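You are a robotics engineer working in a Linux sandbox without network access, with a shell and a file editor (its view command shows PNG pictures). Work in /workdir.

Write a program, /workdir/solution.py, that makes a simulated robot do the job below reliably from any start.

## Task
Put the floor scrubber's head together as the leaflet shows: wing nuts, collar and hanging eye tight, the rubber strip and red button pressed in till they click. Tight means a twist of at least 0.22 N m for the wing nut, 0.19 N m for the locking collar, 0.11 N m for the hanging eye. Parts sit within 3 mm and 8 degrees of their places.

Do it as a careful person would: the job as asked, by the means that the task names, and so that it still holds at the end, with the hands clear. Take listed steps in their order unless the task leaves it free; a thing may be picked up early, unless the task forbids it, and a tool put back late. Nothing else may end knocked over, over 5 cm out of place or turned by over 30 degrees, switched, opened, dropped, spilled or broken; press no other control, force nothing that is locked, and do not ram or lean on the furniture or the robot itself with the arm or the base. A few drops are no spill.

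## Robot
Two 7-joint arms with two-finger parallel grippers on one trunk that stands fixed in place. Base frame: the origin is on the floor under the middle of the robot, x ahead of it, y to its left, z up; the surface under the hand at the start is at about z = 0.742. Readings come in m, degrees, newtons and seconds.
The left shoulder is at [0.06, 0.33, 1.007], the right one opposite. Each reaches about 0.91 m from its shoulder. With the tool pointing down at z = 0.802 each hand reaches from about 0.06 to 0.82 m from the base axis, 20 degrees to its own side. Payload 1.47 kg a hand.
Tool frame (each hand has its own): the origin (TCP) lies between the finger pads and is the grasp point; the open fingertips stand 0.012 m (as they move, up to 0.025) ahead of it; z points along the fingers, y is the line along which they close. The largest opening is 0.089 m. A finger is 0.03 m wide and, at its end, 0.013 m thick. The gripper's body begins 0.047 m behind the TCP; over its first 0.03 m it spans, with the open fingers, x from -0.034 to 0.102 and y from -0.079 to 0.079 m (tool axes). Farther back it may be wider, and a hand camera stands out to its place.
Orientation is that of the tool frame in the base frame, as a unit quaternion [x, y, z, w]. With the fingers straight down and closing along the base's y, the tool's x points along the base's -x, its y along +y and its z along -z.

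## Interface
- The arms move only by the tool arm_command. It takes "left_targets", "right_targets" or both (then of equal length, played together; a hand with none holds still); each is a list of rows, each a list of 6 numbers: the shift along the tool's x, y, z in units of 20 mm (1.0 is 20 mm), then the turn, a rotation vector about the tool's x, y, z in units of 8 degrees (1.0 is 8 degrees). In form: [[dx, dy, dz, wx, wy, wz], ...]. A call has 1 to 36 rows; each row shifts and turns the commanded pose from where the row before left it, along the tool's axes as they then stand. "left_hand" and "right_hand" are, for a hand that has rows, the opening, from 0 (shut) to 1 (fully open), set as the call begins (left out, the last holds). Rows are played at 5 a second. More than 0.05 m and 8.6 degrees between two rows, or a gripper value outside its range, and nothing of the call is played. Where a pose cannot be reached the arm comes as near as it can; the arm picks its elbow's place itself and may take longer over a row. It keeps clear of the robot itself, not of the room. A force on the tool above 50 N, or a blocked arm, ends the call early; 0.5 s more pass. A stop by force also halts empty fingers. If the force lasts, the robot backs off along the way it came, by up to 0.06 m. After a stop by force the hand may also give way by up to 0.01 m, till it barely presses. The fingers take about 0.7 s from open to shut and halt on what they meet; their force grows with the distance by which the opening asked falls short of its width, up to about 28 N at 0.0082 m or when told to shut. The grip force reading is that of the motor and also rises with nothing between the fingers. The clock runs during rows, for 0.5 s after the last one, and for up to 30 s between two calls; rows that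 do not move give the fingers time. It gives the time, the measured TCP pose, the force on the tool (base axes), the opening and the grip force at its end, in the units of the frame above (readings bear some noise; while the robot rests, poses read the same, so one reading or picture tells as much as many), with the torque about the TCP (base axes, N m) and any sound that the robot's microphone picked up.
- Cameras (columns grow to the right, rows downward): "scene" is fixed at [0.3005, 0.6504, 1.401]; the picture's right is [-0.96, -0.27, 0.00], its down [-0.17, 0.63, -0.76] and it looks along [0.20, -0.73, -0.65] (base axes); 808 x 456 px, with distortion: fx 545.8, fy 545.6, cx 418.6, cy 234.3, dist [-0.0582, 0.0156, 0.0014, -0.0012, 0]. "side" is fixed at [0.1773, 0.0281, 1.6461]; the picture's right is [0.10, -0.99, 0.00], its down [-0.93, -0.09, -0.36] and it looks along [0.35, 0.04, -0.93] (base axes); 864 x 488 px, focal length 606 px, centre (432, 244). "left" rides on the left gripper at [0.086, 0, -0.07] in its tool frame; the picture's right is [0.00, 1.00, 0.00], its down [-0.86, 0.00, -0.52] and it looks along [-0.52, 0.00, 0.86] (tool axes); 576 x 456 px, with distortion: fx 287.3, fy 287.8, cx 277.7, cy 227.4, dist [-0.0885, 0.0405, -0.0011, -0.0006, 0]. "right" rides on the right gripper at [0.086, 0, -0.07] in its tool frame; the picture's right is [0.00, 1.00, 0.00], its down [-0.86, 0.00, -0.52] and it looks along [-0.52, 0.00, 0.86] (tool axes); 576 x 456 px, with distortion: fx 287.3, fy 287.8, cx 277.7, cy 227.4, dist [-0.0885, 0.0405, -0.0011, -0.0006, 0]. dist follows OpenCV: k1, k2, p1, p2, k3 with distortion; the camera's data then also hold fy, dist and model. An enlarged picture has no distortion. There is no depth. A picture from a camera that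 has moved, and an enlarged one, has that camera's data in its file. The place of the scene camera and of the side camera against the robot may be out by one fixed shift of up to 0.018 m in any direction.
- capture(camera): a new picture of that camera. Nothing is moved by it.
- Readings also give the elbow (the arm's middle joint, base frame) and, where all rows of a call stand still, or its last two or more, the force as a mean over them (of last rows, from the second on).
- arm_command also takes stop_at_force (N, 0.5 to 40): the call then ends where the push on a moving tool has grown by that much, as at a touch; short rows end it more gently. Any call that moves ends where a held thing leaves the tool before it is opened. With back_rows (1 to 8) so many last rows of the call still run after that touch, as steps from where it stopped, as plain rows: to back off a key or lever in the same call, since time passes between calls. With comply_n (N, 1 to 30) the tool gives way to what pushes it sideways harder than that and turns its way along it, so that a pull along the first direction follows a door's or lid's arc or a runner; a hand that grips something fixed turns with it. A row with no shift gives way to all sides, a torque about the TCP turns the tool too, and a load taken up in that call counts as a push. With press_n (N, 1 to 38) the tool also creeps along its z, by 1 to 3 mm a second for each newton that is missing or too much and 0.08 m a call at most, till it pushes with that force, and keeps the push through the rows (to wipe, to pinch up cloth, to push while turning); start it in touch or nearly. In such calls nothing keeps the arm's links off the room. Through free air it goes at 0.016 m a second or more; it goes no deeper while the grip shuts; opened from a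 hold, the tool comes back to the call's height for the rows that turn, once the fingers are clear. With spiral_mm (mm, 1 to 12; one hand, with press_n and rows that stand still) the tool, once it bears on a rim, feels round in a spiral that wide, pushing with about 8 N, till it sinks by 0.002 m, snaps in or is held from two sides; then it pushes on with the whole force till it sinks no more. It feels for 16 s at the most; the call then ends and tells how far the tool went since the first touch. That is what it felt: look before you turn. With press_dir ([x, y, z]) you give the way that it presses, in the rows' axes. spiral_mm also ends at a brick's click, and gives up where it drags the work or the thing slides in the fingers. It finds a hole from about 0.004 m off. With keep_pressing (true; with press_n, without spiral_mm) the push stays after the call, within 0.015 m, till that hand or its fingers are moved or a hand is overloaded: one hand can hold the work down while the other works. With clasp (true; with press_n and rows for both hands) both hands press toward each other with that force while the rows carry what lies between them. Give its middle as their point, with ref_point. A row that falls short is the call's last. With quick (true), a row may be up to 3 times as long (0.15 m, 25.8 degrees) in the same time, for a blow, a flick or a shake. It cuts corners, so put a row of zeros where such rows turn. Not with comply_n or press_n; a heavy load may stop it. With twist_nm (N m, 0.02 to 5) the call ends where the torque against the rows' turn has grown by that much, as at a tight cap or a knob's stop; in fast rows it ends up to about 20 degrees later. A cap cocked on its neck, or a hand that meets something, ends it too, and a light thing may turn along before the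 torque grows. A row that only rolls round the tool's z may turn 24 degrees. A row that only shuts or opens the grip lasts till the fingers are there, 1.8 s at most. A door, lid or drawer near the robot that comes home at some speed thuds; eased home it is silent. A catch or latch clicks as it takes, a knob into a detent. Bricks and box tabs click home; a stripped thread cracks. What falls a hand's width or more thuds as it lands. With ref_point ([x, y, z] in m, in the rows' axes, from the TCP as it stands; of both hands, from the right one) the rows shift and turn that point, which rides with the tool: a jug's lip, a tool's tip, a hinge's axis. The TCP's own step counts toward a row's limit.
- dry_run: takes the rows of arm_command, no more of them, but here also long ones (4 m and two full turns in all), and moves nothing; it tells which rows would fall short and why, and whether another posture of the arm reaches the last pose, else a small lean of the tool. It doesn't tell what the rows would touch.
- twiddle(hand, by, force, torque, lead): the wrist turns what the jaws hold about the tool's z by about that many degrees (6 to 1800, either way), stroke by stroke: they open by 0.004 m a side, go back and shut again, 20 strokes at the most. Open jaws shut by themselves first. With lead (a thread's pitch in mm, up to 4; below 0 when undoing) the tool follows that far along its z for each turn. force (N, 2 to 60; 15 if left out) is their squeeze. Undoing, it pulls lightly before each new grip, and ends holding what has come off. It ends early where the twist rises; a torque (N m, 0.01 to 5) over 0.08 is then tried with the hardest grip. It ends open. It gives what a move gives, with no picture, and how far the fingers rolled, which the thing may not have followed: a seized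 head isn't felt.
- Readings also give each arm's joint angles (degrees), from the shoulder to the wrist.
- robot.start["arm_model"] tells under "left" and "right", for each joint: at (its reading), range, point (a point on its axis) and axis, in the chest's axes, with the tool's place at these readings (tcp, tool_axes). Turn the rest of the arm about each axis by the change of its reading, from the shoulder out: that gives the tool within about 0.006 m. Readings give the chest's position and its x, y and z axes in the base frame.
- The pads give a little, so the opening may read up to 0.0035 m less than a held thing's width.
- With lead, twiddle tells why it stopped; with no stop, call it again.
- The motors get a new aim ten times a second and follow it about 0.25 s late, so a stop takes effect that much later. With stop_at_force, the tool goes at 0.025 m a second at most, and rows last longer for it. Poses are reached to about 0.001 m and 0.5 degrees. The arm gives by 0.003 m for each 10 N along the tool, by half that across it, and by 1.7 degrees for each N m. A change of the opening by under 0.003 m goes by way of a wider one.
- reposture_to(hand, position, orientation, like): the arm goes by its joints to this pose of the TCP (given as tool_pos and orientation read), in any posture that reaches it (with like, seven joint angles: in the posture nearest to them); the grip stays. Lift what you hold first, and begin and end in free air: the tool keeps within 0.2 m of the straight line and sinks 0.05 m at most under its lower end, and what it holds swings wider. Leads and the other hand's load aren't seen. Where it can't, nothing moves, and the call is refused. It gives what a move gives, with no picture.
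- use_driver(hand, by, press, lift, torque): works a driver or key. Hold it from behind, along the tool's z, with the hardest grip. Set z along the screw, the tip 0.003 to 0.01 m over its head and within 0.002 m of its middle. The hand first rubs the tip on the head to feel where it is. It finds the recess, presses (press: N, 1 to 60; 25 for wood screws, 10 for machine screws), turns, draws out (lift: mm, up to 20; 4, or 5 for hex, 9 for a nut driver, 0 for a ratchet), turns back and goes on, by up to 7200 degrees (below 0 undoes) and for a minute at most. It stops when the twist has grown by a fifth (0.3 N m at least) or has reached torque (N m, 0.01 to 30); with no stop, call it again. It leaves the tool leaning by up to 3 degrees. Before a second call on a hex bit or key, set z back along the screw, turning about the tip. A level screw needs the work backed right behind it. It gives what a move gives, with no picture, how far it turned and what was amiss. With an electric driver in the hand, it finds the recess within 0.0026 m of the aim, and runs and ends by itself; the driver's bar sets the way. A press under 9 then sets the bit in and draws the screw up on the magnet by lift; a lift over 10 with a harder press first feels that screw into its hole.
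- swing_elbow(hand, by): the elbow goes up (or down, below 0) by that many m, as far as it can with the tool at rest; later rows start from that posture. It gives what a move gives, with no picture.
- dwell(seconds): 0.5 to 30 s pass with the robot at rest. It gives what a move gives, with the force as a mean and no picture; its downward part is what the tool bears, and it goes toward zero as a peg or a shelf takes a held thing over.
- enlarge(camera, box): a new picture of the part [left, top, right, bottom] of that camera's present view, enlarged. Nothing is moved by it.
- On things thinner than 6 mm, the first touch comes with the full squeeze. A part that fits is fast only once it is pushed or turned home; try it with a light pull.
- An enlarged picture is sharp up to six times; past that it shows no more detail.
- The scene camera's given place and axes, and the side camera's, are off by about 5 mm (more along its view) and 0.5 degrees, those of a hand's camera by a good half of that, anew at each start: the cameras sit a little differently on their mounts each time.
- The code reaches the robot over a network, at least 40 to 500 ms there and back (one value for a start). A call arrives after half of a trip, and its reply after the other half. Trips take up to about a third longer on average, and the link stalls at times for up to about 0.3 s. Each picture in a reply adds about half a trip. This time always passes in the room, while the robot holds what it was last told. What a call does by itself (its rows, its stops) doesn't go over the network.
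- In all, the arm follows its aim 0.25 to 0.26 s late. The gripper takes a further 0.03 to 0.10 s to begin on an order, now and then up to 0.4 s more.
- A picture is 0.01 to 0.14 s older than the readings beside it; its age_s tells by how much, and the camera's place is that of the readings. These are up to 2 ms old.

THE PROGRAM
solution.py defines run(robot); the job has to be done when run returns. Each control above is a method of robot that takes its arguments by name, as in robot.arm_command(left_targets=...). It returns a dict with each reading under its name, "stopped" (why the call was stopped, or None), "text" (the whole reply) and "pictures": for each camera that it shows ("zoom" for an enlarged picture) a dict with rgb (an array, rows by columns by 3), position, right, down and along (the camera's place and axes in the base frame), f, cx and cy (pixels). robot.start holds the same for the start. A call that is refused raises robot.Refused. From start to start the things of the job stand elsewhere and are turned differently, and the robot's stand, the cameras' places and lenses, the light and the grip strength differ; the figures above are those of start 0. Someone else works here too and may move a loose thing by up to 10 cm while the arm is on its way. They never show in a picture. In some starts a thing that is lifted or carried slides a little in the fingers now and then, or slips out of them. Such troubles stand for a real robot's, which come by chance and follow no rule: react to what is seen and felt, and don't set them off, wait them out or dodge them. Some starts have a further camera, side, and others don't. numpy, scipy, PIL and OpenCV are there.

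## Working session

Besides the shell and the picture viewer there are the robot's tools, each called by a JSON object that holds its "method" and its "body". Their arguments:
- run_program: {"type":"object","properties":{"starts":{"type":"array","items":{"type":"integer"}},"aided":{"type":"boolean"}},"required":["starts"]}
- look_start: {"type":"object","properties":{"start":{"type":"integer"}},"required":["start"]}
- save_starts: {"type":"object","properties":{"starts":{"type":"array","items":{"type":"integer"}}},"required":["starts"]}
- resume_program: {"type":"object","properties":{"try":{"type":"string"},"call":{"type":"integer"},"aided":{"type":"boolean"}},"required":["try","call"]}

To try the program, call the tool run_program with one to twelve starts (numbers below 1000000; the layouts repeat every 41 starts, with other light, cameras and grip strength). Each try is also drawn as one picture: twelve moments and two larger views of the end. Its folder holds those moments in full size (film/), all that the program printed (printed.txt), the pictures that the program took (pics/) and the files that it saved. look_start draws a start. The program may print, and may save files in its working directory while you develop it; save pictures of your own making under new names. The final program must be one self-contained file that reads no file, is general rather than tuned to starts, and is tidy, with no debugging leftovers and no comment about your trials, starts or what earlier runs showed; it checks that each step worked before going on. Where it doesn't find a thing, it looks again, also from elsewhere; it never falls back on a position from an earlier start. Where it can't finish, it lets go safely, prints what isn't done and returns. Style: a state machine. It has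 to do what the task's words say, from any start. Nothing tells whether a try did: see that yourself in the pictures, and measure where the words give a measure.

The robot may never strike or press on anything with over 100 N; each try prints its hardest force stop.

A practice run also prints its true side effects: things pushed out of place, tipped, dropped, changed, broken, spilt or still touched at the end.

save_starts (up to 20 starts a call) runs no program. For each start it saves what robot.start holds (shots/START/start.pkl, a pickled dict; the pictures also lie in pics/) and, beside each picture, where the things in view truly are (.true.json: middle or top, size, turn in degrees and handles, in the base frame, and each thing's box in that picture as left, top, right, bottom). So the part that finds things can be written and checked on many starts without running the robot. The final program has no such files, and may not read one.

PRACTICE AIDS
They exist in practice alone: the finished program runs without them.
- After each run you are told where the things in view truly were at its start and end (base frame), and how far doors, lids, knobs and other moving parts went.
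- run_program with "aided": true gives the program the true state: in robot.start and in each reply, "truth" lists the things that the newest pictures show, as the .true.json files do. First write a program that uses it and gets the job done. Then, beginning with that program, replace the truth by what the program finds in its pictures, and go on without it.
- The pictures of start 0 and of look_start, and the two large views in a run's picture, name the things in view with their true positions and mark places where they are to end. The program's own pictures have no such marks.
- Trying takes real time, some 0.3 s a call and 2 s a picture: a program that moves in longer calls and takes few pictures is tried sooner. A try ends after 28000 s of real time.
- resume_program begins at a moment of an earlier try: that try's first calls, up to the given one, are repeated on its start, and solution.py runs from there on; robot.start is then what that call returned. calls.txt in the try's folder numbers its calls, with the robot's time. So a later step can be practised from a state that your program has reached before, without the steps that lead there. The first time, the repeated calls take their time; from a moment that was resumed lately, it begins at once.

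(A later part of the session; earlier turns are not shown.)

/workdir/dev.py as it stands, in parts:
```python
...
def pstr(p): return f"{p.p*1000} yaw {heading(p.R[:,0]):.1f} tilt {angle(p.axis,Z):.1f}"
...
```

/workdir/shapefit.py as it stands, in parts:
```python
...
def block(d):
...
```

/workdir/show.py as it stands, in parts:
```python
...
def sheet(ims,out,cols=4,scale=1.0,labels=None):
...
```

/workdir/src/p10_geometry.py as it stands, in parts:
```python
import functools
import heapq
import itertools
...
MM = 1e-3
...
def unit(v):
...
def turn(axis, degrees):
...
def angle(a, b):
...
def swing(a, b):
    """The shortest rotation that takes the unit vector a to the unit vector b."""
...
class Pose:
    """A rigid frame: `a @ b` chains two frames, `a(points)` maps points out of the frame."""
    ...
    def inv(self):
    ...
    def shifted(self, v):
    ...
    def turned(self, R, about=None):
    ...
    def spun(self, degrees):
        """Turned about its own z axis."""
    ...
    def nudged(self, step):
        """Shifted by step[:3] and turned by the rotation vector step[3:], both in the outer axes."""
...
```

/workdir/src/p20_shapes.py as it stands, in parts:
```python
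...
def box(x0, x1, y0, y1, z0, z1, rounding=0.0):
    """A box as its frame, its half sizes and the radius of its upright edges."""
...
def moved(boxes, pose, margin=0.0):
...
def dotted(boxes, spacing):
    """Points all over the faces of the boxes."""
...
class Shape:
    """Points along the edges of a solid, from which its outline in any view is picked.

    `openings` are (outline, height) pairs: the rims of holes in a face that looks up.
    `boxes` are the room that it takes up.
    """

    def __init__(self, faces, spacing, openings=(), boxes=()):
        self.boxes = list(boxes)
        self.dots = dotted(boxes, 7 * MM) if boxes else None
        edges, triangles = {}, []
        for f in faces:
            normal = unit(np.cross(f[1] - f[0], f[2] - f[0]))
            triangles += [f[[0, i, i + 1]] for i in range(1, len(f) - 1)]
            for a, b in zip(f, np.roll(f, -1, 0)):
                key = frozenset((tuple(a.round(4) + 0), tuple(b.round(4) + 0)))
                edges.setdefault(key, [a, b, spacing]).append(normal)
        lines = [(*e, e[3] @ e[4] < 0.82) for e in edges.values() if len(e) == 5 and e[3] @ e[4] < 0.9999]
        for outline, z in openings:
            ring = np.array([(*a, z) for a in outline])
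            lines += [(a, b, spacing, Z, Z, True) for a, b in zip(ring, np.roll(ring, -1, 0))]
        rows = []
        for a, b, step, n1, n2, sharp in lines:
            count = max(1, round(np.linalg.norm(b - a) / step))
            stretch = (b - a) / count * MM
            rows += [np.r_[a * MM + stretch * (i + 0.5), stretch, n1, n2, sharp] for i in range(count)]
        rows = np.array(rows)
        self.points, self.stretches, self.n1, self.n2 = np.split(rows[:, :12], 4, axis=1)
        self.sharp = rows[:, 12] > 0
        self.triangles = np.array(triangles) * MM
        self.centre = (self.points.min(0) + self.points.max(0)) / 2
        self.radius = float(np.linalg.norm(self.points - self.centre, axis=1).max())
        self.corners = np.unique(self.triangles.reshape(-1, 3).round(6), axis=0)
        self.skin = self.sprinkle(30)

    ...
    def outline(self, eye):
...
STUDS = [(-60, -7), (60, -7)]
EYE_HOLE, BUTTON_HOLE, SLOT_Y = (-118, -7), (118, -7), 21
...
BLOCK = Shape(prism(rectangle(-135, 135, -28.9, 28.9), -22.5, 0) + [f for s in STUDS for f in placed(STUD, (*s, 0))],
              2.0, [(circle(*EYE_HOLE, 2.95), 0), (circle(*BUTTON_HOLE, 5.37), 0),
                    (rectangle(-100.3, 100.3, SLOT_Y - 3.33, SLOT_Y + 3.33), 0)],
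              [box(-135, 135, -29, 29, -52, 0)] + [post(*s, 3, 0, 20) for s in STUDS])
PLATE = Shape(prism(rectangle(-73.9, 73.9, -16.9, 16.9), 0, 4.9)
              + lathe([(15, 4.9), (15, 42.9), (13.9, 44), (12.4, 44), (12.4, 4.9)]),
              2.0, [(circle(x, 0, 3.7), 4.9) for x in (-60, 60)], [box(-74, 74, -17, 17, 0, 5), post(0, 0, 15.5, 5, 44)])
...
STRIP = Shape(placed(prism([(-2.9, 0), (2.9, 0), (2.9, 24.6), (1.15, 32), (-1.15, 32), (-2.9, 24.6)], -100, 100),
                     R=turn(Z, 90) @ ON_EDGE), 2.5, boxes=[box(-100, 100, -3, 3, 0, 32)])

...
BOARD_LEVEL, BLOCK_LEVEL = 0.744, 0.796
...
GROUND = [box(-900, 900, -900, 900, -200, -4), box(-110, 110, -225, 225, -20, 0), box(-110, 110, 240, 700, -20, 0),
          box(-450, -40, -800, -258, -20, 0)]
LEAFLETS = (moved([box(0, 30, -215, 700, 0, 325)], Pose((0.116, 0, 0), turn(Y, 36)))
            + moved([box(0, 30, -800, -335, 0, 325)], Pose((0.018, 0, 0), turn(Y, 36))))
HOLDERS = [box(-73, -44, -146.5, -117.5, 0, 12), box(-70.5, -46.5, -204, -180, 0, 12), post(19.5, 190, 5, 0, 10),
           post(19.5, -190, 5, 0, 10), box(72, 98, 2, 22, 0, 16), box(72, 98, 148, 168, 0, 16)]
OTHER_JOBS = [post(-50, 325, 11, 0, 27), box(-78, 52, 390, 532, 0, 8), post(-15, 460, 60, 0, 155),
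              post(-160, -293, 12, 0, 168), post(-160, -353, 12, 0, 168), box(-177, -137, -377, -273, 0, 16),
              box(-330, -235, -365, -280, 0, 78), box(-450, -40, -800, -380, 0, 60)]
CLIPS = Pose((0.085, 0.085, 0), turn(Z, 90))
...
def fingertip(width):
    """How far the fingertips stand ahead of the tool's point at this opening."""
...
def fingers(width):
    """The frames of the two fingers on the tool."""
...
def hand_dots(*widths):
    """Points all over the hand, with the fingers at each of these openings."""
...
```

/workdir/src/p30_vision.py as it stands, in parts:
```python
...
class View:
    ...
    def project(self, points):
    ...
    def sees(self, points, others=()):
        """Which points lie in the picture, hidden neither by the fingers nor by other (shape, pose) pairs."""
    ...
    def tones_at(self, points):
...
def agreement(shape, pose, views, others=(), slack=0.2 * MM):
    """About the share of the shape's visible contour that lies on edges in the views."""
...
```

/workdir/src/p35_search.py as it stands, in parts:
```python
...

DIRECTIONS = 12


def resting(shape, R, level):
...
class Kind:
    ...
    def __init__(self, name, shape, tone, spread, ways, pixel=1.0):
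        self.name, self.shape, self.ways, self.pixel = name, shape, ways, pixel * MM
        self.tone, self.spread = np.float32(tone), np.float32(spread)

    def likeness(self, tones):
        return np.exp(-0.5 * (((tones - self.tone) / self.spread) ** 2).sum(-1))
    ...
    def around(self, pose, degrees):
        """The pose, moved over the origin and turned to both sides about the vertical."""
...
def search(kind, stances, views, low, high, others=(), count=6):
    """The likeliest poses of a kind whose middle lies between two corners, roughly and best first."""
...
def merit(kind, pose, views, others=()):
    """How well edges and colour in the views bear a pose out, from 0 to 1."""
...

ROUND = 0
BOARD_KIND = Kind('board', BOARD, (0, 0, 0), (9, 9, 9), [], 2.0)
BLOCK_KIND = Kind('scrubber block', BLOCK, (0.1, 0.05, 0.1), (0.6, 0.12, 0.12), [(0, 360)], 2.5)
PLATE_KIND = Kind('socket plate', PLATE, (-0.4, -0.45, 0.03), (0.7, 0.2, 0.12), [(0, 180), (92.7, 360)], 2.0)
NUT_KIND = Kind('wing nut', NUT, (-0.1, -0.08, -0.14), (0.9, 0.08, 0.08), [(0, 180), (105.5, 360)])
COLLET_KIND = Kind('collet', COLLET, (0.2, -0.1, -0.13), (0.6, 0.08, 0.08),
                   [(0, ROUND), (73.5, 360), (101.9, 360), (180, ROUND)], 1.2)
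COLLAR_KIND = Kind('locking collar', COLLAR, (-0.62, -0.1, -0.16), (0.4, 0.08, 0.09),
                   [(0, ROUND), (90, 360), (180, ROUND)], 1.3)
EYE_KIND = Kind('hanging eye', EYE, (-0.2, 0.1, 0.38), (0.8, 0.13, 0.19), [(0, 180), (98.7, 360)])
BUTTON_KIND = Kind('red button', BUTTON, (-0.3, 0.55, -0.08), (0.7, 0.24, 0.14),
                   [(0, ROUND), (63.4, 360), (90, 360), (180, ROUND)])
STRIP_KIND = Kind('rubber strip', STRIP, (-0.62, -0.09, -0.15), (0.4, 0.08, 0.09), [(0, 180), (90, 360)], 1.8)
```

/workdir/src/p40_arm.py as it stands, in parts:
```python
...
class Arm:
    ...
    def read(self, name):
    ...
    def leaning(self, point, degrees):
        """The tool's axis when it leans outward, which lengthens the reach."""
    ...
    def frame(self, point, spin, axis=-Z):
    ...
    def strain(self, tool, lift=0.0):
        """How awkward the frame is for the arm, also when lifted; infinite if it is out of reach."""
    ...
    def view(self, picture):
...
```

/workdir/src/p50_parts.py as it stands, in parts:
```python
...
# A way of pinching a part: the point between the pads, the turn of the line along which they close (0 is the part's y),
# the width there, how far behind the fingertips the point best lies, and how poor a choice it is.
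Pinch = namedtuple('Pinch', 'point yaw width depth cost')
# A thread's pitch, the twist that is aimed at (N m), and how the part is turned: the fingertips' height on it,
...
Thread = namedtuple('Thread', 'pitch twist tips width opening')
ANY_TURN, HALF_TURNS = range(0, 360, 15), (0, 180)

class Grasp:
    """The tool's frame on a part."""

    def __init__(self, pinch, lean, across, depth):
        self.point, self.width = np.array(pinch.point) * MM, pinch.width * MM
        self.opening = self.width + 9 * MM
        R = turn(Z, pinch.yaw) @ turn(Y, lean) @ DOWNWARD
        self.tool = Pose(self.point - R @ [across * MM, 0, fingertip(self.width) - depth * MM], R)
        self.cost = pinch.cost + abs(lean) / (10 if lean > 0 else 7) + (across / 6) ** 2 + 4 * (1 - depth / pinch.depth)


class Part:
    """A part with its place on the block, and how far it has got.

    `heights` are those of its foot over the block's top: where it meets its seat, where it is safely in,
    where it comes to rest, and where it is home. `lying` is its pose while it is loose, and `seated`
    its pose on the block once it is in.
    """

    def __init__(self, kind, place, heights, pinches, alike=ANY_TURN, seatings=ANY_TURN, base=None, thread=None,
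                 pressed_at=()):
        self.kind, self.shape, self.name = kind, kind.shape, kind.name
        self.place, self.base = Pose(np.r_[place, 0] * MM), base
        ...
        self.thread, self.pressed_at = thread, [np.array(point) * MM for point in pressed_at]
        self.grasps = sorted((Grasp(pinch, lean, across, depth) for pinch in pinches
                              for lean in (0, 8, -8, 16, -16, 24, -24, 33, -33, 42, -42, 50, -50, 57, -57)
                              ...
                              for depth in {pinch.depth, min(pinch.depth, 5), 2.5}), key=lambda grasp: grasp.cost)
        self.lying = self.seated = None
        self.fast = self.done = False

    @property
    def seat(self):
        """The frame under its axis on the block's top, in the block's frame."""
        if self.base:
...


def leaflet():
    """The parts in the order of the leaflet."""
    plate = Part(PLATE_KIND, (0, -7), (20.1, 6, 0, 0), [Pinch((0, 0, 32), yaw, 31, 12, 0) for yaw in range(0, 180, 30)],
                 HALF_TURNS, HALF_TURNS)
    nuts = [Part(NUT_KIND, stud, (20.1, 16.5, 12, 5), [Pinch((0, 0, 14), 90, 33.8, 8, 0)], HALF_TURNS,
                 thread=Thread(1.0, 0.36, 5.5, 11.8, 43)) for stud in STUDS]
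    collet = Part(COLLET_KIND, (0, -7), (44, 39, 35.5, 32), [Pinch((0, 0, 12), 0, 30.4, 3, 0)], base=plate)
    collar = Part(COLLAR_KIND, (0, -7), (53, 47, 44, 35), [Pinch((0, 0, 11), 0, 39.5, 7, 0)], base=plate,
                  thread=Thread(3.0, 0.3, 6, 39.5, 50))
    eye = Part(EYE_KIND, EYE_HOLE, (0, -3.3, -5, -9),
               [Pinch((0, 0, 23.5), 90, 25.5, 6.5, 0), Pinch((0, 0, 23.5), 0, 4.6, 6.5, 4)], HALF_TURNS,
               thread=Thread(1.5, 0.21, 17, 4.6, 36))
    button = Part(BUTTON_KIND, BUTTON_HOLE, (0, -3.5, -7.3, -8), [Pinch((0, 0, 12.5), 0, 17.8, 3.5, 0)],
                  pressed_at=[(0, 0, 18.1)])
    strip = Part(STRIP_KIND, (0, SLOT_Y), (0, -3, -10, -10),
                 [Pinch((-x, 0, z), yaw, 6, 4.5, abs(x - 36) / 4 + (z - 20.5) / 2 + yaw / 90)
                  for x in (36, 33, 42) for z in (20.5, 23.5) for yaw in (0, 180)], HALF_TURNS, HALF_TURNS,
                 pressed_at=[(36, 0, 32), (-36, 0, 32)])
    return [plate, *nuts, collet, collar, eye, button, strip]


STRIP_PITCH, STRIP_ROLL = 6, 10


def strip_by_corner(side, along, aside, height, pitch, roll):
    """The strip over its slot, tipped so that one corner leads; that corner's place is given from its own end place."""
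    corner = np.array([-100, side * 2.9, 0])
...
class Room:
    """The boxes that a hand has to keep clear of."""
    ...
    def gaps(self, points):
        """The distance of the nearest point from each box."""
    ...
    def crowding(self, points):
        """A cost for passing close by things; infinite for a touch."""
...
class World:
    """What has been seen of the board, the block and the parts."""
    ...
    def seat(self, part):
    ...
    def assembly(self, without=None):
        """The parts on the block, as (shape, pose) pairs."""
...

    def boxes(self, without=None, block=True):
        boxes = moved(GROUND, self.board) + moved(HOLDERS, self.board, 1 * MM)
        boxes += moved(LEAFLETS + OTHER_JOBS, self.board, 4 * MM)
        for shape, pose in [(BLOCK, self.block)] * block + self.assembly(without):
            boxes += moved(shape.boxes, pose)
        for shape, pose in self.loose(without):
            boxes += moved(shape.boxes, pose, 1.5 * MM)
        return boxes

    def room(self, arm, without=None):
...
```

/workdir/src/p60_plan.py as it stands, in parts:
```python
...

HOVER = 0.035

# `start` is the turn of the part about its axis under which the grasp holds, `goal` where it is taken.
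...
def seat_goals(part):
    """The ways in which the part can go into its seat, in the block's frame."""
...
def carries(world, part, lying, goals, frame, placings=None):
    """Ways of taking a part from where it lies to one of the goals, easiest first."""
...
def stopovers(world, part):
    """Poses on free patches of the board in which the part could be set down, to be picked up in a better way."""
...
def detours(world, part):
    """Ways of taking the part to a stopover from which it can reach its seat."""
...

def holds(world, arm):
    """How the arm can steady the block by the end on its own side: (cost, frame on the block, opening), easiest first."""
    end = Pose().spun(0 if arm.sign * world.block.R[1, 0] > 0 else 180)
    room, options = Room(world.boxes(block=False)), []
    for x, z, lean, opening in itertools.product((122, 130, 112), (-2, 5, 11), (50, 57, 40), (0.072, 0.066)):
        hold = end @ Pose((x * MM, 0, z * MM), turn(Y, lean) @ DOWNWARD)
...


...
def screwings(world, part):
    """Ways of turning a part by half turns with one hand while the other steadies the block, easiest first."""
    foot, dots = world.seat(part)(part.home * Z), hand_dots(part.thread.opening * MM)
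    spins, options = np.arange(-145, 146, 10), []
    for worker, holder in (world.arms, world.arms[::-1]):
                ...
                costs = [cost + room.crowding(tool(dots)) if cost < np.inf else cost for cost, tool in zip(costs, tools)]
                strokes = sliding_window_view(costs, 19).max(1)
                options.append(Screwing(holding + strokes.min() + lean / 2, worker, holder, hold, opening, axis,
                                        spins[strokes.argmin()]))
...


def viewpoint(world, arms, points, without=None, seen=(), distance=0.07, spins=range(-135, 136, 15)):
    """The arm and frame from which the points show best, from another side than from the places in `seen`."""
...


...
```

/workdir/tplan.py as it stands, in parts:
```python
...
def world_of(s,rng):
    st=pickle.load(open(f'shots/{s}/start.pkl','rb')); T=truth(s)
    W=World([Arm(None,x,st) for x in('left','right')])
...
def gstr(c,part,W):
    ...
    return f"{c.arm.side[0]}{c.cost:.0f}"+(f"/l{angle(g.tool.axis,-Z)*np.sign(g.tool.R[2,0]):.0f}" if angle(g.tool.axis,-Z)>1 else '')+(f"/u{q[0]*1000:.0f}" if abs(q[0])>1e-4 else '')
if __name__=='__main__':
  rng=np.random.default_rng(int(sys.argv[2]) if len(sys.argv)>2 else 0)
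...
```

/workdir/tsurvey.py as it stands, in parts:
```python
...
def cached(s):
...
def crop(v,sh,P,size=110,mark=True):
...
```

View /workdir/v/a.png

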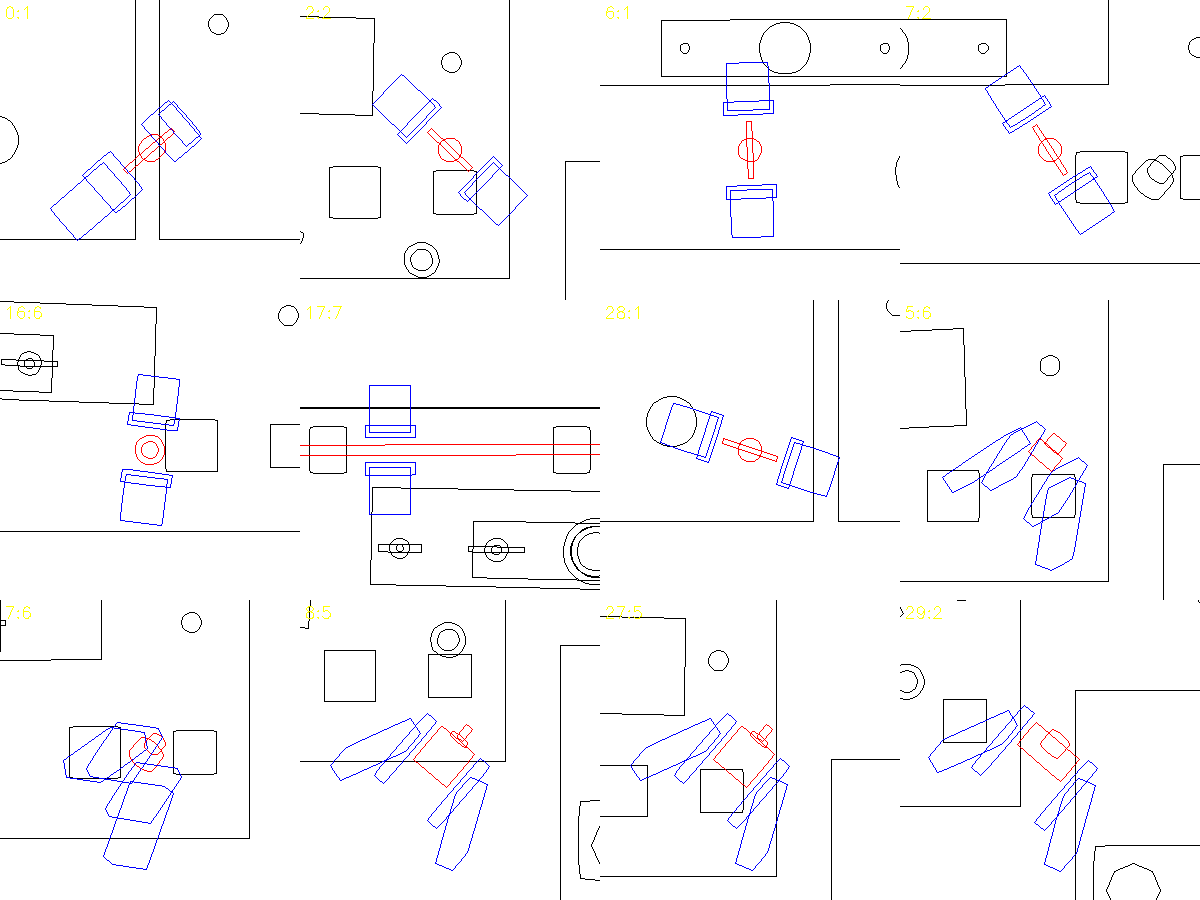

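```bash
cd /workdir && python - <<'EOF'
p='src/p50_parts.py'; s=open(p).read()
a=s.index('class Grasp:'); b=s.index('class Part:')
s=s[:a]+'''class Grasp:
    """The tool's frame on a part, leaning about the line along which the fingers close (above 0, camera up)."""

    def __init__(self, pinch, lean, across, depth):
        self.point, self.width = np.array(pinch.point) * MM, pinch.width * MM
        self.opening = self.width + 7 * MM
        R = turn(Z, pinch.yaw) @ turn(Y, lean) @ DOWNWARD
        self.tool = Pose(self.point - R @ [across * MM, 0, fingertip(self.width) - depth * MM], R)
        slant = abs(lean) / (10 if lean > 0 else 7) if abs(lean) < LEAN_LIMIT else 2 + abs(abs(lean) - 95) / 10
        self.cost = pinch.cost + slant + ((across - pinch.across) / 6) ** 2 + 4 * (1 - depth / pinch.depth)


def grasps(pinches):
    leans = [side * lean for lean in (8, 16, 24, 33, 42, 50, 57, 70, 88, 100, 120) for side in (1, -1)]
    return sorted((Grasp(pinch, lean, across, depth) for pinch in pinches for lean in [0] + leans
                   for across in (0, 5, -5, 9, -9, 12.5, -12.5) for depth in {pinch.depth, min(pinch.depth, 5), 2.5}),
                  key=lambda grasp: grasp.cost)


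'''+s[b:]
a=s.index('        self.grasps = sorted('); b=s.index('        self.lying = self.seated')
s=s[:a]+"        self.grasps = grasps(pinches)\n"+s[b:]
s=s.replace('''# the width there, how far behind the fingertips the point best lies, and how poor a choice it is.
Pinch = namedtuple('Pinch', 'point yaw width depth cost')''','''# the width there, how far behind the fingertips and towards the camera the point best lies, and how poor a choice it is.
Pinch = namedtuple('Pinch', 'point yaw width depth across cost', defaults=(0, 0))''')
a=s.index('def leaflet():'); b=s.index('STRIP_PITCH, STRIP_ROLL')
s=s[:a]+'''def leaflet():
    """The parts in the order of the leaflet."""
    plate = Part(PLATE_KIND, (0, -7), (20.1, 6, 0, 0), [Pinch((0, 0, 32), yaw, 31, 12) for yaw in range(0, 180, 30)],
                 HALF_TURNS, HALF_TURNS)
    nuts = [Part(NUT_KIND, stud, (20.1, 16.5, 12, 5),
                 [Pinch((0, 0, 14), 90, 33.8, 8), Pinch((0, 0, 17.5), 90, 33.4, 3, cost=6),
                  Pinch((0, 0, 15.5), 0, 2.8, 4.5, 5, 4), Pinch((0, 0, 17), 0, 2.8, 3.5, 5, 6)], HALF_TURNS,
                 thread=Thread(1.0, 0.36, 6, 11.8, 40)) for stud in STUDS]
    collet = Part(COLLET_KIND, (0, -7), (44, 39, 35.5, 32), [Pinch((0, 0, 12), 0, 30.4, 3)], base=plate)
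    collar = Part(COLLAR_KIND, (0, -7), (53, 47, 44, 35),
                  [Pinch((0, 0, 11), 0, 39.5, 7), Pinch((0, 0, 17), 0, 39.5, 4, cost=3)], base=plate,
                  thread=Thread(3.0, 0.3, 6, 39.5, 48))
    eye = Part(EYE_KIND, EYE_HOLE, (0, -3.3, -5, -9),
               [Pinch((0, 0, 23.5), 90, 25.5, 6.5), Pinch((0, 0, 23.5), 0, 4.6, 6.5, 9, 6)], HALF_TURNS,
               thread=Thread(1.5, 0.21, 17, 4.6, 34))
    button = Part(BUTTON_KIND, BUTTON_HOLE, (0, -3.5, -7.3, -8),
                  [Pinch((0, 0, 12.5), 0, 17.8, 3.5), Pinch((0, 0, 15.3), 0, 17.8, 2.5, cost=6)],
                  pressed_at=[(0, 0, 18.1)])
    strip = Part(STRIP_KIND, (0, SLOT_Y), (0, -3, -10, -10),
                 [Pinch((-x, 0, z), yaw, 6, 4.5, cost=abs(x - 36) / 4 + (z - 20.5) / 2 + yaw / 90)
                  for x in (36, 43) for z in (20.5, 23.5) for yaw in (0, 180)], HALF_TURNS, HALF_TURNS,
                 pressed_at=[(36, 0, 32), (-36, 0, 32)])
    return [plate, *nuts, collet, collar, eye, button, strip]


'''+s[b:]
open(p,'w').write(s)

p='src/p20_shapes.py'; s=open(p).read()
s=s.replace("HOLDERS = [box(-73, -44, -146.5, -117.5, 0, 12), box(-70.5, -46.5, -204, -180, 0, 12)","HOLDERS = [box(-73, -44, -146.5, -117.5, 0, 11), box(-70.5, -46.5, -204, -180, 0, 11)")
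open(p,'w').write(s)

p='src/p60_plan.py'; s=open(p).read()
s=s.replace("HOVER = 0.035\n","HOVER, BACKSTROKE_LIFT = 0.035, 0.006\n")
s=s.replace('''    foot, dots = world.seat(part)(part.home * Z), hand_dots(part.thread.opening * MM)
''','''    foot, opened = world.seat(part)(part.home * Z), hand_dots(part.thread.opening * MM)
    dots = np.r_[hand_dots(part.thread.width * MM), opened - BACKSTROKE_LIFT * Z]
''')
s=s.replace('''                strokes = sliding_window_view(costs, 19).max(1)
''','''                strokes = sliding_window_view(costs, 19).max(1) + [room.crowding(tool(opened)) for tool in tools[18:]]
''')
s=s.replace('''def holds(''','''def elbow_room(world, part):
    """A place for the block a little further from the part, and the cost of taking the part to its seat then."""
    away = -np.sign(world.block.inv(part.lying(part.shape.centre))[1]) * world.block.R[:, 1]
    trial = copy.copy(world)
    trial.block = world.block.shifted(0.02 * away)
    dots = trial.block(BLOCK.dots[BLOCK.dots[:, 2] < 0])
    if Room(world.boxes(block=False)[len(GROUND):]).gaps(dots).min() < 4 * MM:
        return None, np.inf
    carry = next(carries(trial, part, part.lying, seat_goals(part), trial.block), None)
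    return trial.block, carry.cost if carry else np.inf


def holds(''')
s=s.replace('''    room, options = Room(world.boxes(block=False)), []
''','''    room, options = Room(world.boxes(block=False) + world.assembly_boxes()), []
''')
s=s.replace('''def viewpoint(''','''def pressings(world, part, point):
    """Frames in which shut fingers can press on a point of a seated part, easiest first."""
    spot, options = (world.block @ part.seated)(point), []
    room = Room(world.boxes(without=part))
    for arm, spin, lean in itertools.product(world.arms, range(-135, 136, 15), (0, 8, 16, 24)):
        axis = arm.leaning(spot, lean)
        tool = arm.frame(spot - fingertip(0) * axis, spin, axis)
        cost = arm.strain(tool, HOVER) + lean / 4 + 3 * np.linalg.norm(spot - arm.aim.p)
        if cost < np.inf:
            options.append((cost + room.crowding(tool(hand_dots(0.0)) - 2 * MM * Z), arm, tool))
    return sorted((option for option in options if option[0] < np.inf), key=lambda option: option[0])


def viewpoint(''')
open(p,'w').write(s)

p='src/p50_parts.py'; s=open(p).read()
s=s.replace('''    def boxes(self, without=None, block=True):
        boxes = moved(GROUND, self.board) + moved(HOLDERS, self.board, 1 * MM)
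        boxes += moved(LEAFLETS + OTHER_JOBS, self.board, 4 * MM)
        for shape, pose in [(BLOCK, self.block)] * block + self.assembly(without):
            boxes += moved(shape.boxes, pose)
        for shape, pose in self.loose(without):
            boxes += moved(shape.boxes, pose, 1.5 * MM)
        return boxes
''','''    def assembly_boxes(self, without=None):
        return [piece for shape, pose in self.assembly(without) for piece in moved(shape.boxes, pose)]

    def boxes(self, without=None, block=True):
        """The ground first, then all that stands on it; the block with its parts may be left out."""
        boxes = moved(GROUND, self.board) + moved(HOLDERS, self.board, 1 * MM)
        boxes += moved(LEAFLETS + OTHER_JOBS, self.board, 4 * MM)
        boxes += [piece for shape, pose in self.loose(without) for piece in moved(shape.boxes, pose, 1.2 * MM)]
        return boxes + moved(BLOCK.boxes, self.block) + self.assembly_boxes(without) if block else boxes
''')
open(p,'w').write(s)
p='src/p10_geometry.py'; s=open(p).read()
s=s.replace("import functools\n","import copy\nimport functools\n")
open(p,'w').write(s)
EOF
cat > src/p55_sight.py <<'EOF'


# ---------------------------------------------------------------- telling where things are from the views

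def best_fit(kind, starts, views, leeway, others=()):
    """Of the fits from these first guesses the one that the views bear out best, as (merit, pose)."""
    poses = [fit(kind.shape, fit(kind.shape, start, views, leeway, COARSE, others), views, leeway, FINE, others)
             for start in starts]
    return max(((merit(kind, pose, views, others), pose) for pose in poses), key=lambda found: found[0],
               default=(0.0, None))


def find_level(kind, guess, views, reach, degrees, others=()):
    """A thing that stays level and is within some reach and turn of a guess, as (merit, pose)."""
    middle = guess(kind.shape.centre)
    starts = search(kind, kind.around(guess, degrees), views, middle - reach, middle + reach, others, 2)
    return best_fit(kind, [guess] + starts, views, LEVEL, others)


def settle(kind, start, views, others):
    """A loose part, fitted in all ways and then laid exactly as it can rest, if it is that nearly; as (merit, pose)."""
    shape = kind.shape
    pose = fit(shape, start, views, UPRIGHT, (1.5, 1.0), others)
    pose = fit(shape, pose, views, FREE, (1.5,) + FINE, others)
    tilt = angle(pose.axis, Z)
    up = min((turn(X, side * way)[2] for way, _ in kind.ways for side in (1, -1)), key=lambda v: angle(v, pose.R[2]))
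    if kind.round and 20 < tilt < 160:
        up = unit(pose.R[2] * [1, 1, 0])
        way = np.radians(min((way for way, _ in kind.ways), key=lambda way: abs(way - tilt)))
        up = up * np.sin(way) + Z * np.cos(way)
    found = [pose]
    if angle(up, pose.R[2]) < 9:
        rested = pose.turned(swing(pose.R @ up, Z), pose(shape.centre))
        found.insert(0, fit(shape, rested, views, UPRIGHT, FINE[1:], others))
    merits = [merit(kind, pose, views, others) for pose in found]
    k = int(merits[-1] > 1.08 * merits[0])
    return merits[k], found[k]


def find_part(kind, guess, views, others):
    """A loose part at or near a guess, however it lies, as (merit, pose)."""
    middle, foot = guess(kind.shape.centre), guess(kind.shape.corners)[:, 2].min()
    stances = kind.stances(foot if foot > BOARD_LEVEL + 0.02 else BOARD_LEVEL)
    starts = [guess] + search(kind, stances, views, middle - 0.02, middle + 0.02, others, 4)
    quality, pose = max((settle(kind, start, views, others) for start in starts), key=lambda found: found[0])
    if quality < 0.55:
        tipped = [pose.turned(turn(pose.R @ turn(Z, yaw)[0], 18), pose(kind.shape.centre)) for yaw in range(0, 360, 60)]
        quality, pose = max([(quality, pose)] + [settle(kind, start, views, others) for start in tipped],
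                            key=lambda found: found[0])
    return quality, pose


def candidates(world, kind, views, on_block):
    """Where parts of a kind may lie, on the bench or also on the block, as (merit, pose) pairs."""
    others = [(BLOCK, world.block)] + world.assembly()
    if kind is STRIP_KIND:
        in_clips = find_level(kind, world.board @ CLIPS, views, 0.012, 2, others)
        if in_clips[0] > 0.17:
            return [in_clips]
    starts = search(kind, kind.stances(BOARD_LEVEL), views, world.board((-0.12, -0.335, 0)),
                    world.board((0.105, 0.385, 0)), others, 14)
    if on_block:
        corners = world.block(BLOCK.corners)
        starts += search(kind, kind.stances(BLOCK_LEVEL + 2 * MM), views, corners.min(0), corners.max(0), (), 6)
    found = []
    for start in starts:
        showing = [view for view in views if view.sees(start(kind.shape.skin), others).mean() > 0.3]
        if showing:
            found.append(settle(kind, start, showing, others))
    return found


def sort_out(world, views, doubted, dropped=None):
    """Gives each part that is still loose its likeliest place; two things cannot be in the same place."""
    wanted = [part for part in world.parts if not part.seated]
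    found = []
    for kind in dict.fromkeys(part.kind for part in wanted):
        for quality, pose in candidates(world, kind, views, kind is dropped):
            doubts = sum(k is kind and np.linalg.norm(pose(kind.shape.centre) - place) < 0.015 for k, place in doubted)
            found.append((quality * 0.6 ** doubts, kind, pose))
    for part in wanted:
        part.lying = None
    for quality, kind, pose in sorted(found, key=lambda item: -item[0]):
        vacant = [part for part in wanted if part.kind is kind and not part.lying]
        taken = Room(world.boxes()[len(GROUND):])
        if vacant and quality > 0.1 and np.mean([taken.gaps([point]).min() == 0 for point in pose(kind.shape.skin)]) < 0.3:
            vacant[0].lying = pose
    nuts = [part for part in wanted if part.kind is NUT_KIND and part.lying]
    for part, pose in zip(nuts, sorted((part.lying for part in nuts), key=lambda pose: world.block.inv(pose.p)[0])):
        part.lying = pose


def find_in_hand(kind, pose, pinched, views, others):
    """A held part that is at or near a pose; `pinched` is the tool's frame moved to the point between the pads."""
    shape = kind.shape
    spin = 8 if shape is PLATE else 1.5
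    snug = fit(shape, pose, views, (0.3, 0.1, 0.3, 1, 3, spin), FINE, others, pinched)
    quality = agreement(shape, snug, views, others)
    if quality > 0.5 and np.linalg.norm(snug(pose.inv(pinched.p)) - pinched.p) < 0.7 * MM:
        return snug
    slides = [(x, 0, z, 0, 0, 0) for x in (-3, 0, 3) for z in (-3, 0, 3, 7)]
    turns = [(0, 0, 0, 0, y, 0) for y in (-24, -12, -5, 5, 12, 24)] + [(0, 0, 0, 0, 0, z * spin) for z in (-1.5, 1.5)]
    starts = [pinched @ Pose().nudged(np.r_[step[:3] * MM, np.radians(step[3:])]) @ pinched.inv @ pose
              for step in np.array(slides + turns)]
    loose = [fit(shape, start, views, (1.5, 0.15, 2, 2, 8, spin), (2.0,) + FINE[:-1], others, pinched) for start in starts]
    best = max(loose, key=lambda found: agreement(shape, found, views, others))
    return best if agreement(shape, best, views, others) > max(quality + 0.04, 0.3) else snug
EOF
python - <<'EOF'
p='/workdir/src/p35_search.py'; s=open(p).read()
s=s.replace('''        self.tone, self.spread = np.float32(tone), np.float32(spread)
''','''        self.tone, self.spread = np.float32(tone), np.float32(spread)
        self.round = (0, ROUND) in ways
''').replace("DIRECTIONS = 12\n","DIRECTIONS = 12\nROUND = 0\n").replace("ROUND = 0\nBOARD_KIND","BOARD_KIND")
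open(p,'w').write(s)
EOF
cat > tsort.py <<'EOF'
from tsurvey import *
from tplan import gstr
def sorted_world(s):
    st=pickle.load(open(f'shots/{s}/start.pkl','rb')); W=World([Arm(None,x,st) for x in('left','right')])
    f=f'v/sorted{s}.pkl'
    V,T,B,D=cached(s); W.block=B; W.board=D
    if not os.path.exists(f):
        t0=time.time(); sort_out(W,V,[]); o=[]
        for p in W.parts:
            if not p.lying: o.append(p.name+' MISSING'); continue
            e=min((np.linalg.norm(p.lying(p.shape.centre)-t['centre']),t['tilt']) for t in T if t['name']==p.name.replace('red','colour'))
            o.append(f"{p.name.split()[-1][:4]} {e[0]*1000:.1f} t{angle(p.lying.axis,Z):.0f}/{e[1]}")
        print(s,'|'.join(o),'%.0fs'%(time.time()-t0),flush=True)
        pickle.dump([p.lying and (p.lying.p,p.lying.R) for p in W.parts],open(f,'wb'))
    for p,l in zip(W.parts,pickle.load(open(f,'rb'))): p.lying=l and Pose(*l)
    return W
if __name__=='__main__':
    for s in map(int,sys.argv[1].split(',')): sorted_world(s)
EOF
(timeout 560 python tsort.py 0,5,7,8,9 > v/o1.txt 2>&1 &  timeout 560 python tsort.py 29,4,19,21,27 > v/o2.txt 2>&1; wait); cat v/o1.txt v/o2.txt
```

```text
0 plat 0.2 t0/0|nut 1.0 t0/22|nut 3.2 t0/0|coll 0.5 t0/0|coll 1.3 t0/0|eye 0.9 t0/0|butt 0.9 t0/0|stri 0.5 t0/0 41s
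5 plat 0.7 t0/0|nut 0.8 t0/0|nut 1.2 t0/0|coll 1.2 t3/0|coll 0.5 t0/0|eye 1.1 t0/0|butt 0.6 t90/90|stri 0.8 t0/0 43s
7 plat 1.3 t0/0|nut 1.1 t0/0|nut 0.7 t0/0|coll 0.8 t11/14|coll 0.7 t0/0|eye 1.0 t0/0|butt 0.5 t63/61|stri 0.1 t0/0 42s
8 plat 0.7 t0/0|nut 1.7 t0/0|nut 1.1 t0/0|coll 1.5 t0/0|coll 2.0 t0/0|eye 2.4 t99/101|butt 1.3 t0/0|stri 1.6 t0/0 41s
9 plat 0.9 t0/0|nut 0.9 t0/0|nut 1.2 t0/0|coll 2.1 t0/18|coll 1.8 t0/0|eye 9.2 t99/99|butt 1.2 t0/0|stri 0.3 t0/0 36s
29 plat 1.5 t0/0|nut 5.0 t9/16|nut 4.2 t96/97|coll 4.4 t0/0|coll 1.6 t0/0|eye 1.0 t0/0|butt 3.3 t0/0|stri 1.7 t0/0 38s
4 plat 1.9 t0/0|nut 0.9 t0/0|nut 5.2 t0/0|coll 0.9 t0/0|coll 1.4 t0/0|eye 1.4 t0/0|butt 1.5 t6/0|stri 44.5 t87/0 79s
19 plat 0.3 t0/0|nut 0.4 t0/0|nut 1.2 t0/0|coll 1.6 t0/0|coll 0.6 t0/0|eye 1.3 t4/0|butt 0.9 t0/0|stri 0.4 t0/0 41s
21 [0.61, 0.64, 0.6, 0.66] [0.39, 0.14, 0.39, 0.25]
21 plat 1.0 t0/0|nut 1.5 t0/0|nut 0.5 t0/0|coll 1.1 t0/0|coll 0.4 t0/0|eye 1.7 t99/100|butt 1.3 t0/0|stri 1.2 t0/0 41s
27 plat 1.0 t0/0|nut 1.6 t0/0|nut 0.6 t0/0|coll 0.9 t0/0|coll 1.2 t0/0|eye 0.7 t99/99|butt 1.0 t0/0|stri 0.5 t0/0 38s
```

```bash
cd /workdir && cat > t.py <<'EOF'
from tsort import *
V,T,B,D=cached(4); O=[(BLOCK,B)]
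q,P=find_level(STRIP_KIND,D@CLIPS,V,.012,2,O); print(q,pstr(P),[t['centre'] for t in T if 'strip' in t['name']])
print([ (round(agreement(STRIP,P,[v],O,.35e-3),2), np.median(v.tones_at(P(STRIP.skin)),0)) for v in V])
ims=[crop(v,STRIP,P,300) for v in V]
W=sorted_world(9); V,T,B,D=cached(9); ims+=[crop(v,EYE,W.parts[5].lying,300) for v in V]
sheet(ims,'v/a.png',4)
EOF
python t.py
```

```text
0.16699446276198912 [760.51  90.17 744.  ] yaw 90.0 tilt 0.0 [[0.76, 0.09, 0.76]]
[(0.07, array([-0.63, -0.08, -0.15], dtype=float32)), (0.1, array([-0.49, -0.09, -0.14], dtype=float32)), (0.31, array([-0.75, -0.09, -0.17], dtype=float32)), (0.18, array([-0.59, -0.08, -0.15], dtype=float32))]
```

View /workdir/v/a.png

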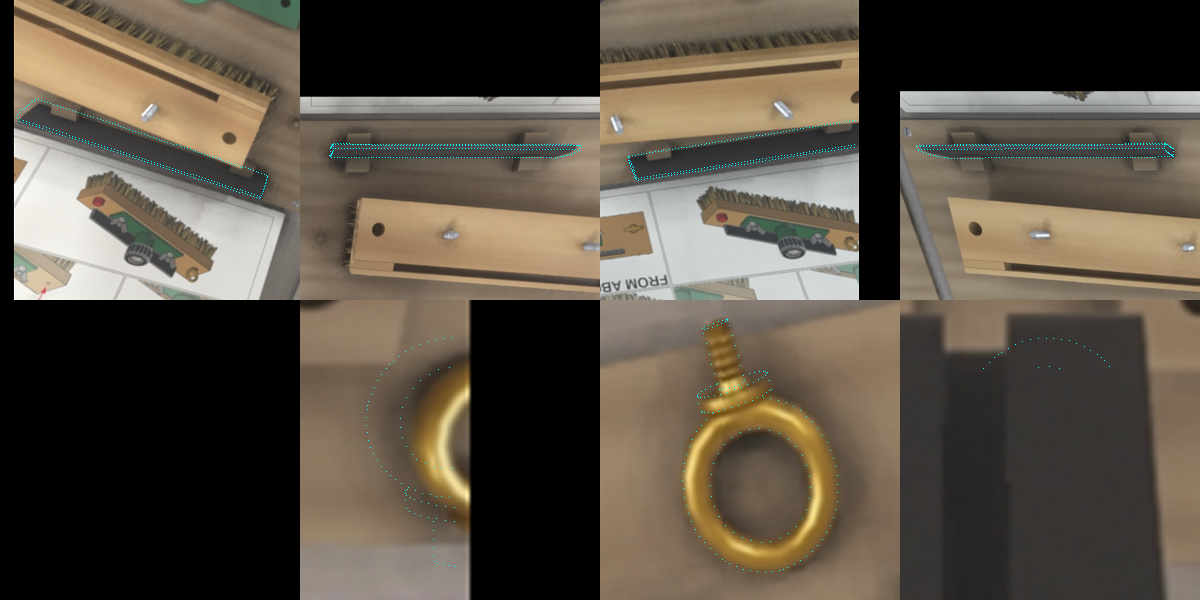

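```bash
cd /workdir && python - <<'EOF'
p='src/p20_shapes.py'; s=open(p).read()
s=s.replace('''    `boxes` are the room that it takes up.
''','''    `boxes` are the room that it takes up. A solid that is `dark` shows no edges within its outline.
''').replace("def __init__(self, faces, spacing, openings=(), boxes=()):","def __init__(self, faces, spacing, openings=(), boxes=(), dark=False):")
s=s.replace("lines = [(*e, e[3] @ e[4] < 0.82) for e in","lines = [(*e, e[3] @ e[4] < 0.82 and not dark) for e in")
s=s.replace("boxes=[box(-100, 100, -3, 3, 0, 32)])","boxes=[box(-100, 100, -3, 3, 0, 32)], dark=True)")
open(p,'w').write(s)
p='src/p55_sight.py'; s=open(p).read()
s=s.replace("if in_clips[0] > 0.17:","if in_clips[0] > 0.12:")
open(p,'w').write(s)
s=open('tplan.py').read()
a=s.index("if __name__")
s=s[:a]+'''def plan_all(W,rng):
    out=[]; t0=time.time()
    for p in W.parts:
        t1=time.time()
        c=next(carries(W,p,p.lying,seat_goals(p),W.block),None); o=p.name.split()[-1][:3]+(':T ' if angle(p.lying.axis,Z)>45 else ':')
        if not c or c.cost>12:
            b,cost=elbow_room(W,p)
            if cost<(c.cost if c else np.inf)-4: W.block=b; o+='shift(%s) '%(c and round(c.cost)); c=next(carries(W,p,p.lying,seat_goals(p),W.block),None)
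        if not c:
            d=next(detours(W,p),None)
            if d:
                o+='via '+gstr(d,p,W)+' '; p.lying=d.goal.pose; c=next(carries(W,p,p.lying,seat_goals(p),W.block),None)
        o+=gstr(c,p,W)+('/w%.0f'%(c.grasp.width*1000) if c.grasp.width<.005 else '') if c else 'NONE'
        p.lying=None; p.seated=p.seat.spun(0 if p.shape in(PLATE,STRIP) else rng.uniform(0,180))@Pose(p.home*Z)
        if p.thread:
            S=screwings(W,p); o+=(f"[{S[0].worker.side[0]}{S[0].cost:.0f}"+(f"/l{angle(S[0].axis,-Z):.0f}" if angle(S[0].axis,-Z)>1 else '')+"]" if S[0].cost>4 else '') if S else '[NONE]'
        if time.time()-t1>8: o+='(%.0fs)'%(time.time()-t1)
        if len(o)>6: out.append(o)
    return ' '.join(out)
if __name__=='__main__':
  rng=np.random.default_rng(int(sys.argv[2]) if len(sys.argv)>2 else 0)
  for s in map(int,sys.argv[1].split(',')):
    if os.path.exists(f'v/sorted{s}.pkl'):
        from tsort import sorted_world
        W=sorted_world(s)
    else: W=world_of(s,rng)
    print(s,plan_all(W,rng),flush=True)
'''
open('tplan.py','w').write(s)
EOF
rm v/sorted4.pkl; export OMP_NUM_THREADS=1 OPENBLAS_NUM_THREADS=1; python tsort.py 4; (timeout 500 python tplan.py 0,1,2,3,4,5,6,7,8,9,10,11,12 > v/o1.txt 2>&1 &  timeout 500 python tplan.py 13,14,15,16,17,18,19,20,21,22,23,24,25,26,27,28,29 > v/o2.txt 2>&1; wait); cat v/o1.txt v/o2.txt
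```

```text
4 plat 1.9 t0/0|nut 0.9 t0/0|nut 5.2 t0/0|coll 0.9 t0/0|coll 1.4 t0/0|eye 1.4 t0/0|butt 1.5 t6/0|stri 1.7 t0/0 36s
0 nut:l1[l5] nut:l0[r5] col:l6[r8/l3] eye:r3/u5 str:l5/u-5
1 nut:l0[l5] nut:r2/l8[r5] col:l2[r6] eye:r3/l8 str:l6/u-5
2 nut:l0[l5] nut:l9[r5] col:l2[l5] str:l5/u-5
3 nut:l0[l5] nut:r2/l8[r5] col:l4/l8 col:r2[r5] eye:r2/l8 str:shift(16) l11/l8/u-5
4 nut:r2/l8[r6] nut:l1[l5] col:r5/l8 col:l5/u5[l6] but:r10/l24/u-9 str:l12/l-16
5 nut:l0[l5] nut:r3[r5] col:l3/u-5[l7/l3] but:T NONE(20s) str:l5/u-5
6 nut:l7/u5/w3[l5] nut:l4/u5/w3[r5] col:l4/l8 col:l3/u5[l5]
7 pla:l-0 nut:l0[l5] nut:l7/u9/w3[r5] col:l4/u5[l5] eye:l-0 but:T r21/l24/u12 str:l9/u-5
8 pla:l-0 nut:l1/u-5[l5] nut:r2[r6] col:l7/l8[l4] eye:T via l13/l-100 l24/l-42/u-13 but:r4/u-9 str:l9/u-5
9 nut:l5/u5/w3[l5] nut:r0[r5] col:l1[l7/l3] eye:T NONE(8s) str:l7/u-5
10 nut:l0[l5] nut:r2[r5] col:l9/l24/u-5 col:r2[l6] str:l5/u-5
11 nut:l3/l8[l8/l3] nut:r4[r7] col:r3/l8 col:r4/l8[r8] eye:r6/l16 but:r3/u5 str:via l25/l33/u-13 r10/l-8/u-5
12 nut:l7/u5/w3[l5] nut:r6/l16[r8/l3] col:l2[l5] but:l7/l16/u-5 str:l9/u-5
13 nut:l1[l5] nut:l6/l8/u5/w3[r13/l9] col:l4/l8 col:l3[l5] but:r5/u9 str:l8/u-5
14 nut:l2[l5] nut:l2[r5] col:l2[l5] but:l5/u-9 str:l7/u-5
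15 nut:l0[l5] nut:l4/u5/w3[r5] col:l4[l5] eye:r4/l16 str:l5/u-5
16 nut:l5/u5/w3[l5] nut:r4/l8[r5] col:l3/l8 col:r4/l8[l6] eye:r4/l16 but:r11 str:shift(30) l21/l-24/u5
17 nut:l0[l5] nut:r2[r9] col:l2[l5] eye:l3/l8/u5 str:shift(None) l5/u-5
18 nut:l2/l8[l5] nut:l2/u5[r5] col:l2[l5] str:l5/u-5
19 nut:r1[l5] nut:r0[r5] col:r6/u-5 col:l2[r6] str:l9/l-8
20 nut:l3/l8/u-5[l5] nut:r7/l8[r13/l9] col:l2[l5] but:r4/l8 str:l8/u-5
21 nut:l0[l5] nut:l7/l8[r14/l9] col:r7/l24[l5] eye:T l22/l-42/u-13 but:l5/l8/u5 str:l12/u-5
22 nut:l5/u9/w3[l5] nut:r1[r5] col:l2[l6] eye:r3/l8 str:l7/u-5
23 nut:l0[l5] nut:r0[r5] col:r4/l-8[r6] eye:r2/l8 str:l8/u-5
24 nut:l3[l5] nut:r0[r5] col:r4[r7] but:r4/l8 str:l7/u-5
25 nut:l0[l5] nut:l5/l16[r6] col:l3/l8 col:l2[l5] but:r10/l16/u-5
26 nut:l1[l5] nut:r4[r5] col:l2[l6] str:l5/u-5
27 nut:l3/l8[l5] nut:r2[r5] col:r3/u5[r5] eye:T NONE(9s)
28 nut:l4/u5/w3[l5] nut:l2[r6] col:l3[l5] str:l8/u-5
29 nut:l2[l5] nut:T NONE[r5](14s) col:l1[l5] eye:l3/l8 str:l10/u-5
```

```bash
cd /workdir && cat > tdiag.py <<'EOF'
from tsort import *
def top(W,part,extra=None,half=0.06,size=300):
    c=part.lying(part.shape.centre); im=np.full((size,size,3),255,np.uint8); k=size/2/half
    def px(P): return np.c_[size/2-(P[:,1]-c[1])*k,size/2-(P[:,0]-c[0])*k].astype(np.int32)
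    def boxes(B,col):
        for b in B:
            P=dotted([b],max(b[1].max()/4,.002)); cv2.polylines(im,[cv2.convexHull(px(P))],True,col,1)
    boxes(W.boxes(without=part),(0,0,0)); boxes(moved(part.shape.boxes,part.lying),(255,0,0))
    if extra is not None: boxes(extra,(0,0,255))
    return im
ims=[];ims2=[]
for a in sys.argv[1:]:
    s,i=map(int,a.split(':')); W=sorted_world(s); V=cached(s)[0]
    for p in W.parts[:i]: p.lying=None; p.seated=p.seat@Pose(p.home*Z)
    p=W.parts[i]; room=Room(W.boxes(without=p)); best=(-1,None); n=0
    for g in p.grasps:
        for y in p.alike:
            T=p.lying.spun(y)@g.tool
            if min(x.strain(T) for x in W.arms)<np.inf:
                gp=room.gaps(T(hand_dots(g.width,g.opening))); n+=gp.min()>.0004
                if gp.min()>best[0]: best=(gp.min(),T,g,gp.argmin())
    print(a,p.name,'foot',p.lying(p.shape.corners)[:,2].min()-.744,'feasible',n,'best gap',best[0]*1000,best[3],'lean',angle(best[2].tool.axis,-Z),len(stopovers(W,p)))
    ims.append(top(W,p,[b for f in fingers(best[2].opening) for b in moved(FINGER.boxes,best[1]@f)] if best[1] else None))
    v=max(V,key=lambda v:agreement(p.shape,p.lying,[v])); c=v.project(p.lying(p.shape.centre)).astype(int)
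    ims2.append(cv2.getRectSubPix(v.rgb,(200,200),tuple(map(float,c)))); ims2[-1]=cv2.resize(ims2[-1],(300,300))
sheet(ims+ims2,'v/a.png',len(ims))
EOF
python tdiag.py 5:6 9:5 27:5 29:2
```

```text
5:6 red button foot 0.00034459069395054165 feasible 89 best gap 5.438795 1 lean 99.99999999987979 15
9:5 hanging eye foot -0.008979498581619505 feasible 0 best gap 0.0 0 lean 99.99999999987979 15
27:5 hanging eye foot 0.0004928178970966535 feasible 0 best gap 0.0 1 lean 99.99999999987979 15
29:2 wing nut foot -0.00044563020990839863 feasible 0 best gap 0.0 0 lean 99.99999999987979 15
```

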